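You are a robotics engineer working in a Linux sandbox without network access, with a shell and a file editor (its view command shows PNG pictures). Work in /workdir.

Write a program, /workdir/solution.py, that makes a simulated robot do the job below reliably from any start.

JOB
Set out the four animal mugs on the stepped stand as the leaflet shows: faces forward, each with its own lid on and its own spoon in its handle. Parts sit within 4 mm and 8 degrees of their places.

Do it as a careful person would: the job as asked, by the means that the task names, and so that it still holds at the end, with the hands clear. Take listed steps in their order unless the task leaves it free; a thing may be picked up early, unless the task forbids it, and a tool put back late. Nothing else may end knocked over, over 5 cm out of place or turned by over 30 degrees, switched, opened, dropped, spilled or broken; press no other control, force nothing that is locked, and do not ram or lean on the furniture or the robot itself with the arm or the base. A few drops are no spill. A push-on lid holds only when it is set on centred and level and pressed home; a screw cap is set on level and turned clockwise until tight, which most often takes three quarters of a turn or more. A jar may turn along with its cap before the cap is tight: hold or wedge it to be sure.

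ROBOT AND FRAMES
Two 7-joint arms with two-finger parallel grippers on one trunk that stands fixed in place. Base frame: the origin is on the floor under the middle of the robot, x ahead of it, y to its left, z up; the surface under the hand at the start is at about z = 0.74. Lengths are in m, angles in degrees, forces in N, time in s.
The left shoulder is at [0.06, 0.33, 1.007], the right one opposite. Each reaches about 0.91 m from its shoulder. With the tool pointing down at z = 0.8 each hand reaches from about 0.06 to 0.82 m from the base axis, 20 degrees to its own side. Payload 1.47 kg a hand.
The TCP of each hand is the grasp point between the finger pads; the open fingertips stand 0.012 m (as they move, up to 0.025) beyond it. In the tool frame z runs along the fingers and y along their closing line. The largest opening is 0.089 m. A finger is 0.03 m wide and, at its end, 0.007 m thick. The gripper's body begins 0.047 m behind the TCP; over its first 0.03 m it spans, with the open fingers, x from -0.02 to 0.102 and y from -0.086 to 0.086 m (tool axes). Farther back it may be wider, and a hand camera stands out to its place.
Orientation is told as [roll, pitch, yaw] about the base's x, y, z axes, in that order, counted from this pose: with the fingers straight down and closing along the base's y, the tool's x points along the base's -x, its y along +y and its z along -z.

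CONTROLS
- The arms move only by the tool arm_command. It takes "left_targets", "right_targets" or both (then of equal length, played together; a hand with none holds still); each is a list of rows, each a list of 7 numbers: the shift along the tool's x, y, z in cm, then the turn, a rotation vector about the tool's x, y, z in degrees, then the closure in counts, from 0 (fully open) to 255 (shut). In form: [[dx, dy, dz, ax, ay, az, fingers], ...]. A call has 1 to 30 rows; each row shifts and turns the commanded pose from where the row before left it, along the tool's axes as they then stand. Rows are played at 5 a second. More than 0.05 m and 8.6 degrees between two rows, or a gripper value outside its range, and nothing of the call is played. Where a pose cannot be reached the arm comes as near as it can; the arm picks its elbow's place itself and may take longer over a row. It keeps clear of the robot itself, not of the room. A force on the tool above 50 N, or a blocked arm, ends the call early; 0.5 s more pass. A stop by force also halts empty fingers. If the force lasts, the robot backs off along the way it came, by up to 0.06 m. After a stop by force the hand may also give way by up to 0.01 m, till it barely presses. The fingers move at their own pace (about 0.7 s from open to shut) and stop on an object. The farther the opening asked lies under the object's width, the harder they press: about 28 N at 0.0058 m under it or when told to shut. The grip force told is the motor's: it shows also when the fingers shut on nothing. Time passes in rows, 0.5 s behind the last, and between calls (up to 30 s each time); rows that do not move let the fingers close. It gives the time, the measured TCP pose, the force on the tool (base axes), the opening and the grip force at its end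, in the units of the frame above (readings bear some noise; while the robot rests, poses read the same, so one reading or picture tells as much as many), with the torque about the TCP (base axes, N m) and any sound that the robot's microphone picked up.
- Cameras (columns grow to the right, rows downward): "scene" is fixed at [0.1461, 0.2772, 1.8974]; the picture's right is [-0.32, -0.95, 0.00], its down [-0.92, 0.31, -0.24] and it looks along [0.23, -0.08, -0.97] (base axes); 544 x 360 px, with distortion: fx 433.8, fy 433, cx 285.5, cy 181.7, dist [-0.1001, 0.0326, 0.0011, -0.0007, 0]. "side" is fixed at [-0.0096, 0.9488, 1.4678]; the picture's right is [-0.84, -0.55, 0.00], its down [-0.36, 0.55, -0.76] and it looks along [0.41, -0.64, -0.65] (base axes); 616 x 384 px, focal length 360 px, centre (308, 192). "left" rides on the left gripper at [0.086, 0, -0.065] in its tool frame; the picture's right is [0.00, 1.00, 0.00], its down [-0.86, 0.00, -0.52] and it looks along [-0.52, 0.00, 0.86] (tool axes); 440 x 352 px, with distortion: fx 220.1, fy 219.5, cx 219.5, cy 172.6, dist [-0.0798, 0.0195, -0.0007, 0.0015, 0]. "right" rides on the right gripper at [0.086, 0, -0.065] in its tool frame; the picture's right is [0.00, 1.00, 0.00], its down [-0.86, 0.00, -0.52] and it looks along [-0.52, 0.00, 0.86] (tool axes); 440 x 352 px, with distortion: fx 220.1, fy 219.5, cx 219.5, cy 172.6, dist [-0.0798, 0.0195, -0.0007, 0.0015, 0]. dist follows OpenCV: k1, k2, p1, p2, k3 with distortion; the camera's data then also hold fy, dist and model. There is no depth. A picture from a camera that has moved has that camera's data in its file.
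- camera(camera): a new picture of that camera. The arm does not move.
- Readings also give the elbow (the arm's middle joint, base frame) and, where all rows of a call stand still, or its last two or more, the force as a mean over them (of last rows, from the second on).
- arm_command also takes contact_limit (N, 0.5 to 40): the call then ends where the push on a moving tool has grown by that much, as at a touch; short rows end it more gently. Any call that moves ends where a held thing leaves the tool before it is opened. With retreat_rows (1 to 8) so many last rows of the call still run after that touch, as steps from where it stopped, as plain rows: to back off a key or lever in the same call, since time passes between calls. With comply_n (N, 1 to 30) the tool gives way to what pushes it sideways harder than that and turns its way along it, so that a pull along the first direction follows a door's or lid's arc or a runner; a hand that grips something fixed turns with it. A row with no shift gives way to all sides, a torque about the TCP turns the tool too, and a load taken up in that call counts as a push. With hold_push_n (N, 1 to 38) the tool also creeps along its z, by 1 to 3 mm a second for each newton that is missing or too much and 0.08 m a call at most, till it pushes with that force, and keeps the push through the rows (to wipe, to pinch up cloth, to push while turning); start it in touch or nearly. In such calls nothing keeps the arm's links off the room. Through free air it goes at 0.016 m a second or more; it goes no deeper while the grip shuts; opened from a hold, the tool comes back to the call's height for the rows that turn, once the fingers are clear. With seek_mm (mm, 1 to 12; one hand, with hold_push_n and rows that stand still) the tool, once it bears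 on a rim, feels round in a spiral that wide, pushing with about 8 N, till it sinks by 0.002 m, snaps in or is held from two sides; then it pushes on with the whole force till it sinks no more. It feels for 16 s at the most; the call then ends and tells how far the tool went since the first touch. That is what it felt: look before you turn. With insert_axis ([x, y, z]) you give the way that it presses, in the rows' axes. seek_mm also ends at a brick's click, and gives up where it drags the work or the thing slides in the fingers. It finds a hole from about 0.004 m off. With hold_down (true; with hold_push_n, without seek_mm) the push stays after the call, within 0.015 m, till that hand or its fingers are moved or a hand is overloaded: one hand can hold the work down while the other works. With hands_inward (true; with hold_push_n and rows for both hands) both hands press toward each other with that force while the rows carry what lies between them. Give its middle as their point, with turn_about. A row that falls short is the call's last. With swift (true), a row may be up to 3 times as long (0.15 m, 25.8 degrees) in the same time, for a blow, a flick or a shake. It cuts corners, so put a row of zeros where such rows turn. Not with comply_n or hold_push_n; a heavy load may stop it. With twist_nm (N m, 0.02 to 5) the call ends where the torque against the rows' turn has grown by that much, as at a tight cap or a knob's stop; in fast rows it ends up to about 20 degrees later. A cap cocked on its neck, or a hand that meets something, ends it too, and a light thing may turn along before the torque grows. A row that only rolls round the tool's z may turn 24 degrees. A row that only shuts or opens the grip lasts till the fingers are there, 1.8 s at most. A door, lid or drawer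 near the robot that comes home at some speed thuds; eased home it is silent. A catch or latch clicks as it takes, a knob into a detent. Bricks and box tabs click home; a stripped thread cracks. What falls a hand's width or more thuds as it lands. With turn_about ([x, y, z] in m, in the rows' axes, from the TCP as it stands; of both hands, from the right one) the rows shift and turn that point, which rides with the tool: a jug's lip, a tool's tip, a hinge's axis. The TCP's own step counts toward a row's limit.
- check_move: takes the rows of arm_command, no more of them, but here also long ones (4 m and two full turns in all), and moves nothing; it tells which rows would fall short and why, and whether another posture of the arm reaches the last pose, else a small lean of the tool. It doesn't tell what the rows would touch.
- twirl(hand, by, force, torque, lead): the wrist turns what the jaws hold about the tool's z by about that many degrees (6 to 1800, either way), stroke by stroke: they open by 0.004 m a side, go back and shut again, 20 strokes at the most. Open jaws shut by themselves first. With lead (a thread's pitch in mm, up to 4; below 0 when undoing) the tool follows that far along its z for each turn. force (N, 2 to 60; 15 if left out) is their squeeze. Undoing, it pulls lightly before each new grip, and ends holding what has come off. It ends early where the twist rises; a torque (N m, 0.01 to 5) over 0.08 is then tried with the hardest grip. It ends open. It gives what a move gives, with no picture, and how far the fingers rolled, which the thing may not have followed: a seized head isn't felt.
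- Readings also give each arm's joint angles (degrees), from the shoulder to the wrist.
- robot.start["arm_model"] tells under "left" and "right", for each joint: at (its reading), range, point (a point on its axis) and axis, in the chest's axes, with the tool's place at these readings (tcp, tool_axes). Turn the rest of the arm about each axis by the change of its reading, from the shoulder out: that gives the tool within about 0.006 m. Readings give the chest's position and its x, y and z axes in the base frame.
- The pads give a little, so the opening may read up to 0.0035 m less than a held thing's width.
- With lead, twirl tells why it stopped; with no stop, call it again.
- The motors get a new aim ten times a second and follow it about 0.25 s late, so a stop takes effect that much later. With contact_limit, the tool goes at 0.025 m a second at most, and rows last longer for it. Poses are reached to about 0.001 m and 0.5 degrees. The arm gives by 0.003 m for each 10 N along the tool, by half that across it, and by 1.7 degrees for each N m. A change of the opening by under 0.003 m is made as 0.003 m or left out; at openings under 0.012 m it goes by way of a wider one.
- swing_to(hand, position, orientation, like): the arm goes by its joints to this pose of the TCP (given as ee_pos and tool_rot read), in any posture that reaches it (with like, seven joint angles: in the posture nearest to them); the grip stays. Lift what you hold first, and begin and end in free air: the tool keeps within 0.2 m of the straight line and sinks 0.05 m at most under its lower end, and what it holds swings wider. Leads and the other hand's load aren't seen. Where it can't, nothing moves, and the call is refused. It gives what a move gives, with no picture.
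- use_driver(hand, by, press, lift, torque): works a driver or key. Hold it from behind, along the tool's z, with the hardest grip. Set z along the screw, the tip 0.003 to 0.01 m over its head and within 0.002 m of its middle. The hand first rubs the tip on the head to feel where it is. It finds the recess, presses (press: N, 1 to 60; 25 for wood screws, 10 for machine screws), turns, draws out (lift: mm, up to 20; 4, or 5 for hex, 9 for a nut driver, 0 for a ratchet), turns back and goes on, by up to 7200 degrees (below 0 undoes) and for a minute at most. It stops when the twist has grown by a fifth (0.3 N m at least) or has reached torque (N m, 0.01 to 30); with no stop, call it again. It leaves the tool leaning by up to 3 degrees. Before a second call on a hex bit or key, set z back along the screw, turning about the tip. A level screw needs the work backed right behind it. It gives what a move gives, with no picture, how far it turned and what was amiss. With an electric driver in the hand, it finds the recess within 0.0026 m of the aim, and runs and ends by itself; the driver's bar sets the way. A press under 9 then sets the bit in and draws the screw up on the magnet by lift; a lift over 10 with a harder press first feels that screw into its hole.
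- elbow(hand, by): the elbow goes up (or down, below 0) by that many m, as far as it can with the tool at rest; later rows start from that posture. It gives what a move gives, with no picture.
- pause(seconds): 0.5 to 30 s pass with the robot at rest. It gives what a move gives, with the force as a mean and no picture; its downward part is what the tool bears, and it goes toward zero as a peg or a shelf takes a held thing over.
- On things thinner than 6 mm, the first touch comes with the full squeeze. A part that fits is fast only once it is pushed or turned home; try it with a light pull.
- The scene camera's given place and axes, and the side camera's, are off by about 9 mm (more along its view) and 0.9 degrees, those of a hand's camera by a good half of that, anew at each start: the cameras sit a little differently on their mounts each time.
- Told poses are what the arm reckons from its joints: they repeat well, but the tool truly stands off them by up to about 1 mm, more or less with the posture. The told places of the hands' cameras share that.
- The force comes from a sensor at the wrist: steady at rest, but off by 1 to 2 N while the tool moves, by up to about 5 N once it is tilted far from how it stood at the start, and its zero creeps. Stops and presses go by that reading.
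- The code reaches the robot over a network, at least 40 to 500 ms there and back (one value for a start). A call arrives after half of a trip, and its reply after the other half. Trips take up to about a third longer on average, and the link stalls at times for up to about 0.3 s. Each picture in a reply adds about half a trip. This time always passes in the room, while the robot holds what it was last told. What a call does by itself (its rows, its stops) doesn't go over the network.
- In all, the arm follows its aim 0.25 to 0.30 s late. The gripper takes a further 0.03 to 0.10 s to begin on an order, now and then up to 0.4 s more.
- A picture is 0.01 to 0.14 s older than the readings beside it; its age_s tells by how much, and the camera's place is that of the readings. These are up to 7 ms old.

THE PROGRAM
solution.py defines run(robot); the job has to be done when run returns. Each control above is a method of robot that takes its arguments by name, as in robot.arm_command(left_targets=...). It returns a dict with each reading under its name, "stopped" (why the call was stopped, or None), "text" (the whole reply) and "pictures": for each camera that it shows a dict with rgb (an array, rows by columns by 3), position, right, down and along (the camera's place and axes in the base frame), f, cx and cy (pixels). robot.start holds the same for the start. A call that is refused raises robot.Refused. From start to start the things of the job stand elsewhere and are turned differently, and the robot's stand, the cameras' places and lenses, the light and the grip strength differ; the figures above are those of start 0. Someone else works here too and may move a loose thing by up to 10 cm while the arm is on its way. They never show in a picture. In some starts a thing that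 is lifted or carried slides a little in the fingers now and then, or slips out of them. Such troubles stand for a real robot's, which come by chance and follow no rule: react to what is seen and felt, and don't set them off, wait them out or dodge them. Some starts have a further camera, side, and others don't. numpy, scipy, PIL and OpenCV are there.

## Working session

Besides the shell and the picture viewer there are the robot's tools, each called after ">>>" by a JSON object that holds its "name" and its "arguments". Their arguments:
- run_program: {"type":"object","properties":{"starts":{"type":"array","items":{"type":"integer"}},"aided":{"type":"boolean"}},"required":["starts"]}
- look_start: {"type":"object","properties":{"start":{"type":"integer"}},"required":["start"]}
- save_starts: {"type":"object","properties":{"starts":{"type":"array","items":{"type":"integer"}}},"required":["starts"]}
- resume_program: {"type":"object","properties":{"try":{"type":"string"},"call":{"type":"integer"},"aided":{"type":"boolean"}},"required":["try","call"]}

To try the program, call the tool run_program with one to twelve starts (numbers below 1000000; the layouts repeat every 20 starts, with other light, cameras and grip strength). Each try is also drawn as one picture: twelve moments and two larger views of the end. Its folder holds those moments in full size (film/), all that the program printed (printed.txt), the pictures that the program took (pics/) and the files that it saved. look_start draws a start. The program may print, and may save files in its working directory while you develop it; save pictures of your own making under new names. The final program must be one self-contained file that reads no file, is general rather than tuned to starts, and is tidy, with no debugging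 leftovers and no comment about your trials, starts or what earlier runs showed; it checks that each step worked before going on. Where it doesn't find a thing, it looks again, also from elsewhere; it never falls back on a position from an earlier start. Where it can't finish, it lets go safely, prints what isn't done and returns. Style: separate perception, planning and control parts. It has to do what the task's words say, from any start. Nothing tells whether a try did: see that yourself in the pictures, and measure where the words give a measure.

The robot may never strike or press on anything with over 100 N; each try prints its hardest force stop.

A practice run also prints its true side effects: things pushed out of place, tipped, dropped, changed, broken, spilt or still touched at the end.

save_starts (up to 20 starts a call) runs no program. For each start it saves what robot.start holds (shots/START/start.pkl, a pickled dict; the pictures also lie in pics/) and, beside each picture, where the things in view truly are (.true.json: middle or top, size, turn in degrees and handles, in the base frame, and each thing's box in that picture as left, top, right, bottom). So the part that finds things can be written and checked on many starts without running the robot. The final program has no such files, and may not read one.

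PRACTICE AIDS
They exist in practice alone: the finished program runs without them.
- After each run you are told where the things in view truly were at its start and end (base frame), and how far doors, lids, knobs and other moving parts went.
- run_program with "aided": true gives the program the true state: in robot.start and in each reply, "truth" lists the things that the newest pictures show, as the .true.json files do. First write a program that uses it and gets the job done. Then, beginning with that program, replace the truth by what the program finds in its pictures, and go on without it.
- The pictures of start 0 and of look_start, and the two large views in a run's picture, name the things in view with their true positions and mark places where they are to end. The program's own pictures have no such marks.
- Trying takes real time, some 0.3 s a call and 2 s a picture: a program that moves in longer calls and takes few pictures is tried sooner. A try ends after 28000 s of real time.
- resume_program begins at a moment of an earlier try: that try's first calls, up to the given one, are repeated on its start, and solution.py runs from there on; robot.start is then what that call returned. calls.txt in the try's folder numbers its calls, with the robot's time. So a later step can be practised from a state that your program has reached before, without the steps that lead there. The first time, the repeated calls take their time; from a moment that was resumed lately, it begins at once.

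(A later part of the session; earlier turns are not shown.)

View /workdir/v/a9065.png

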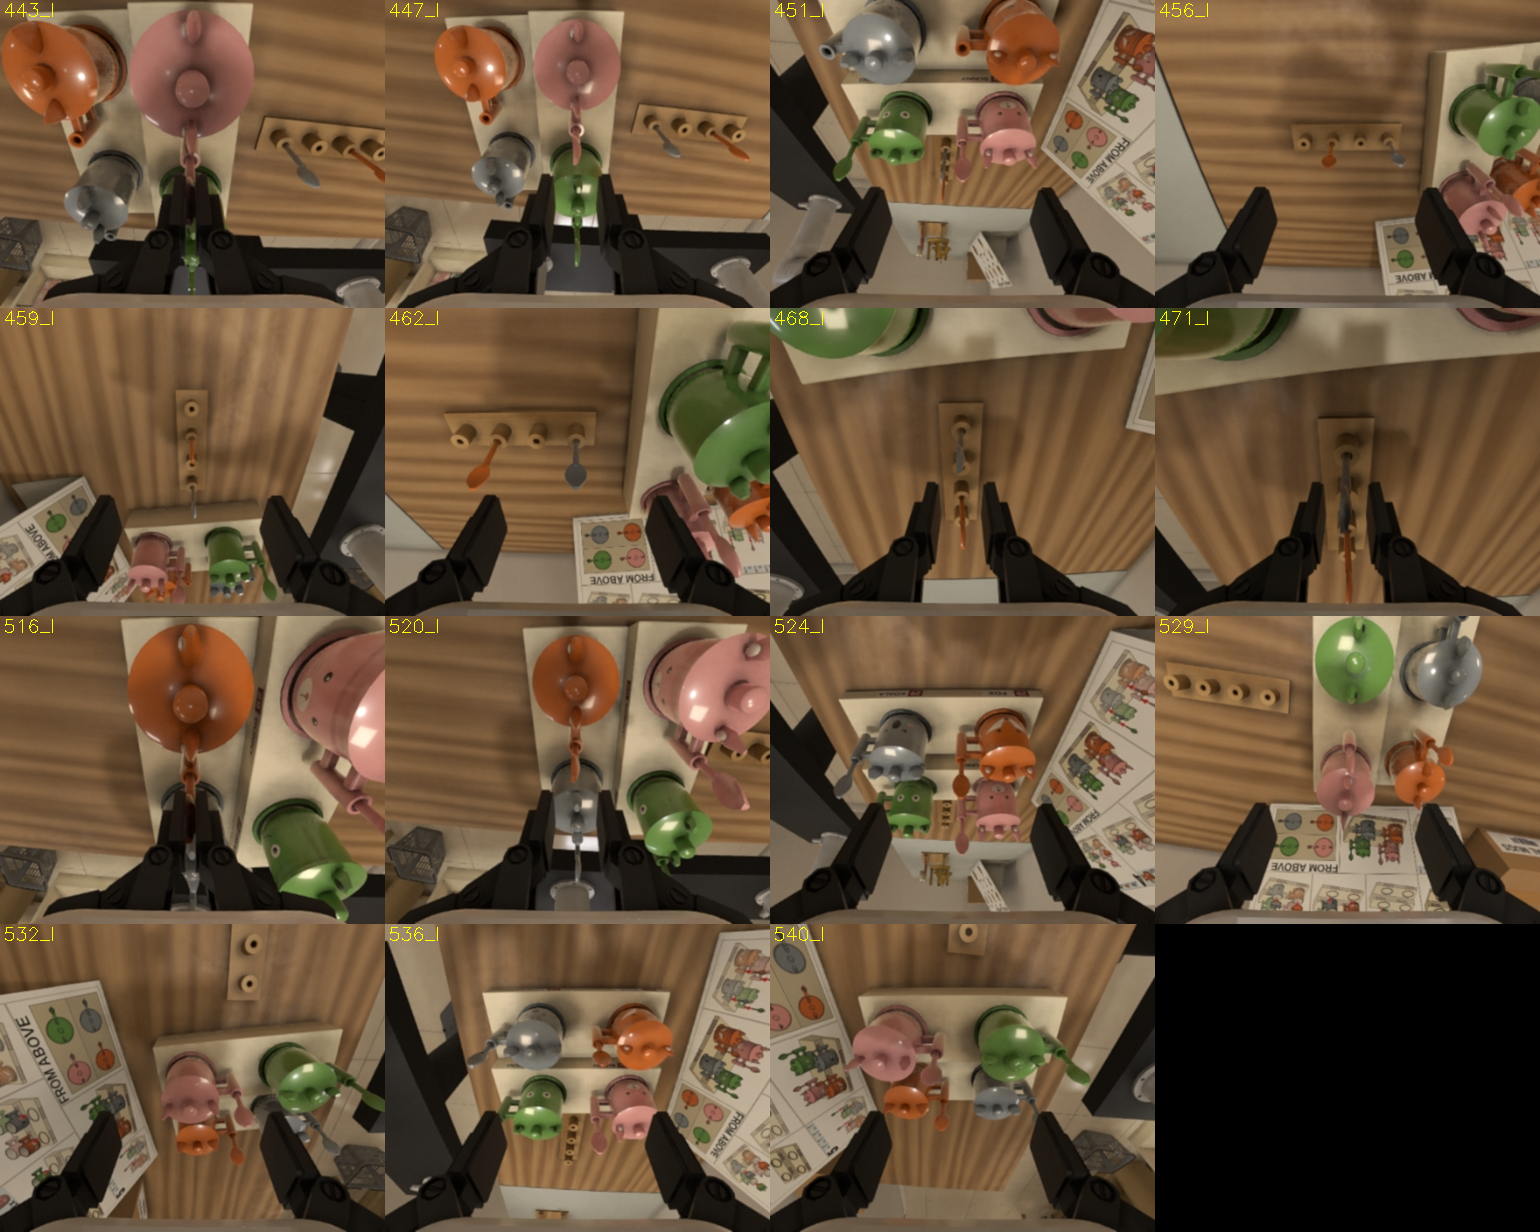

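View /workdir/v/b9065.png

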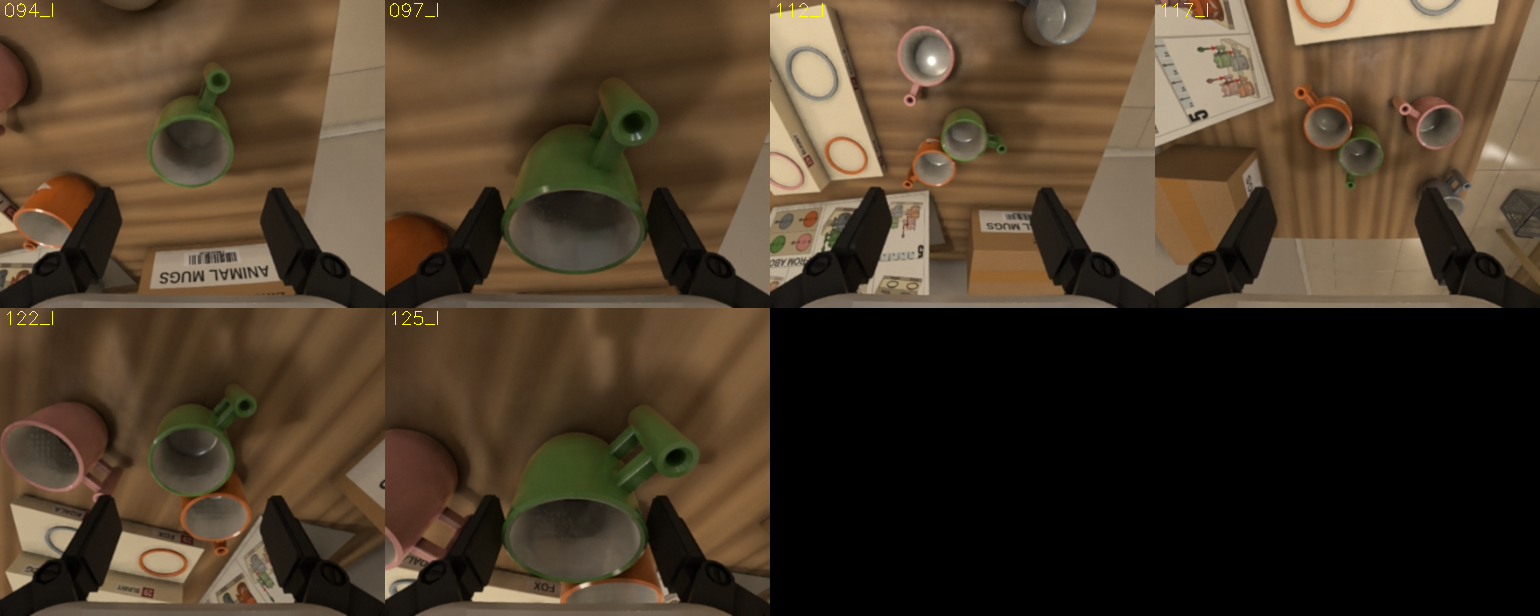

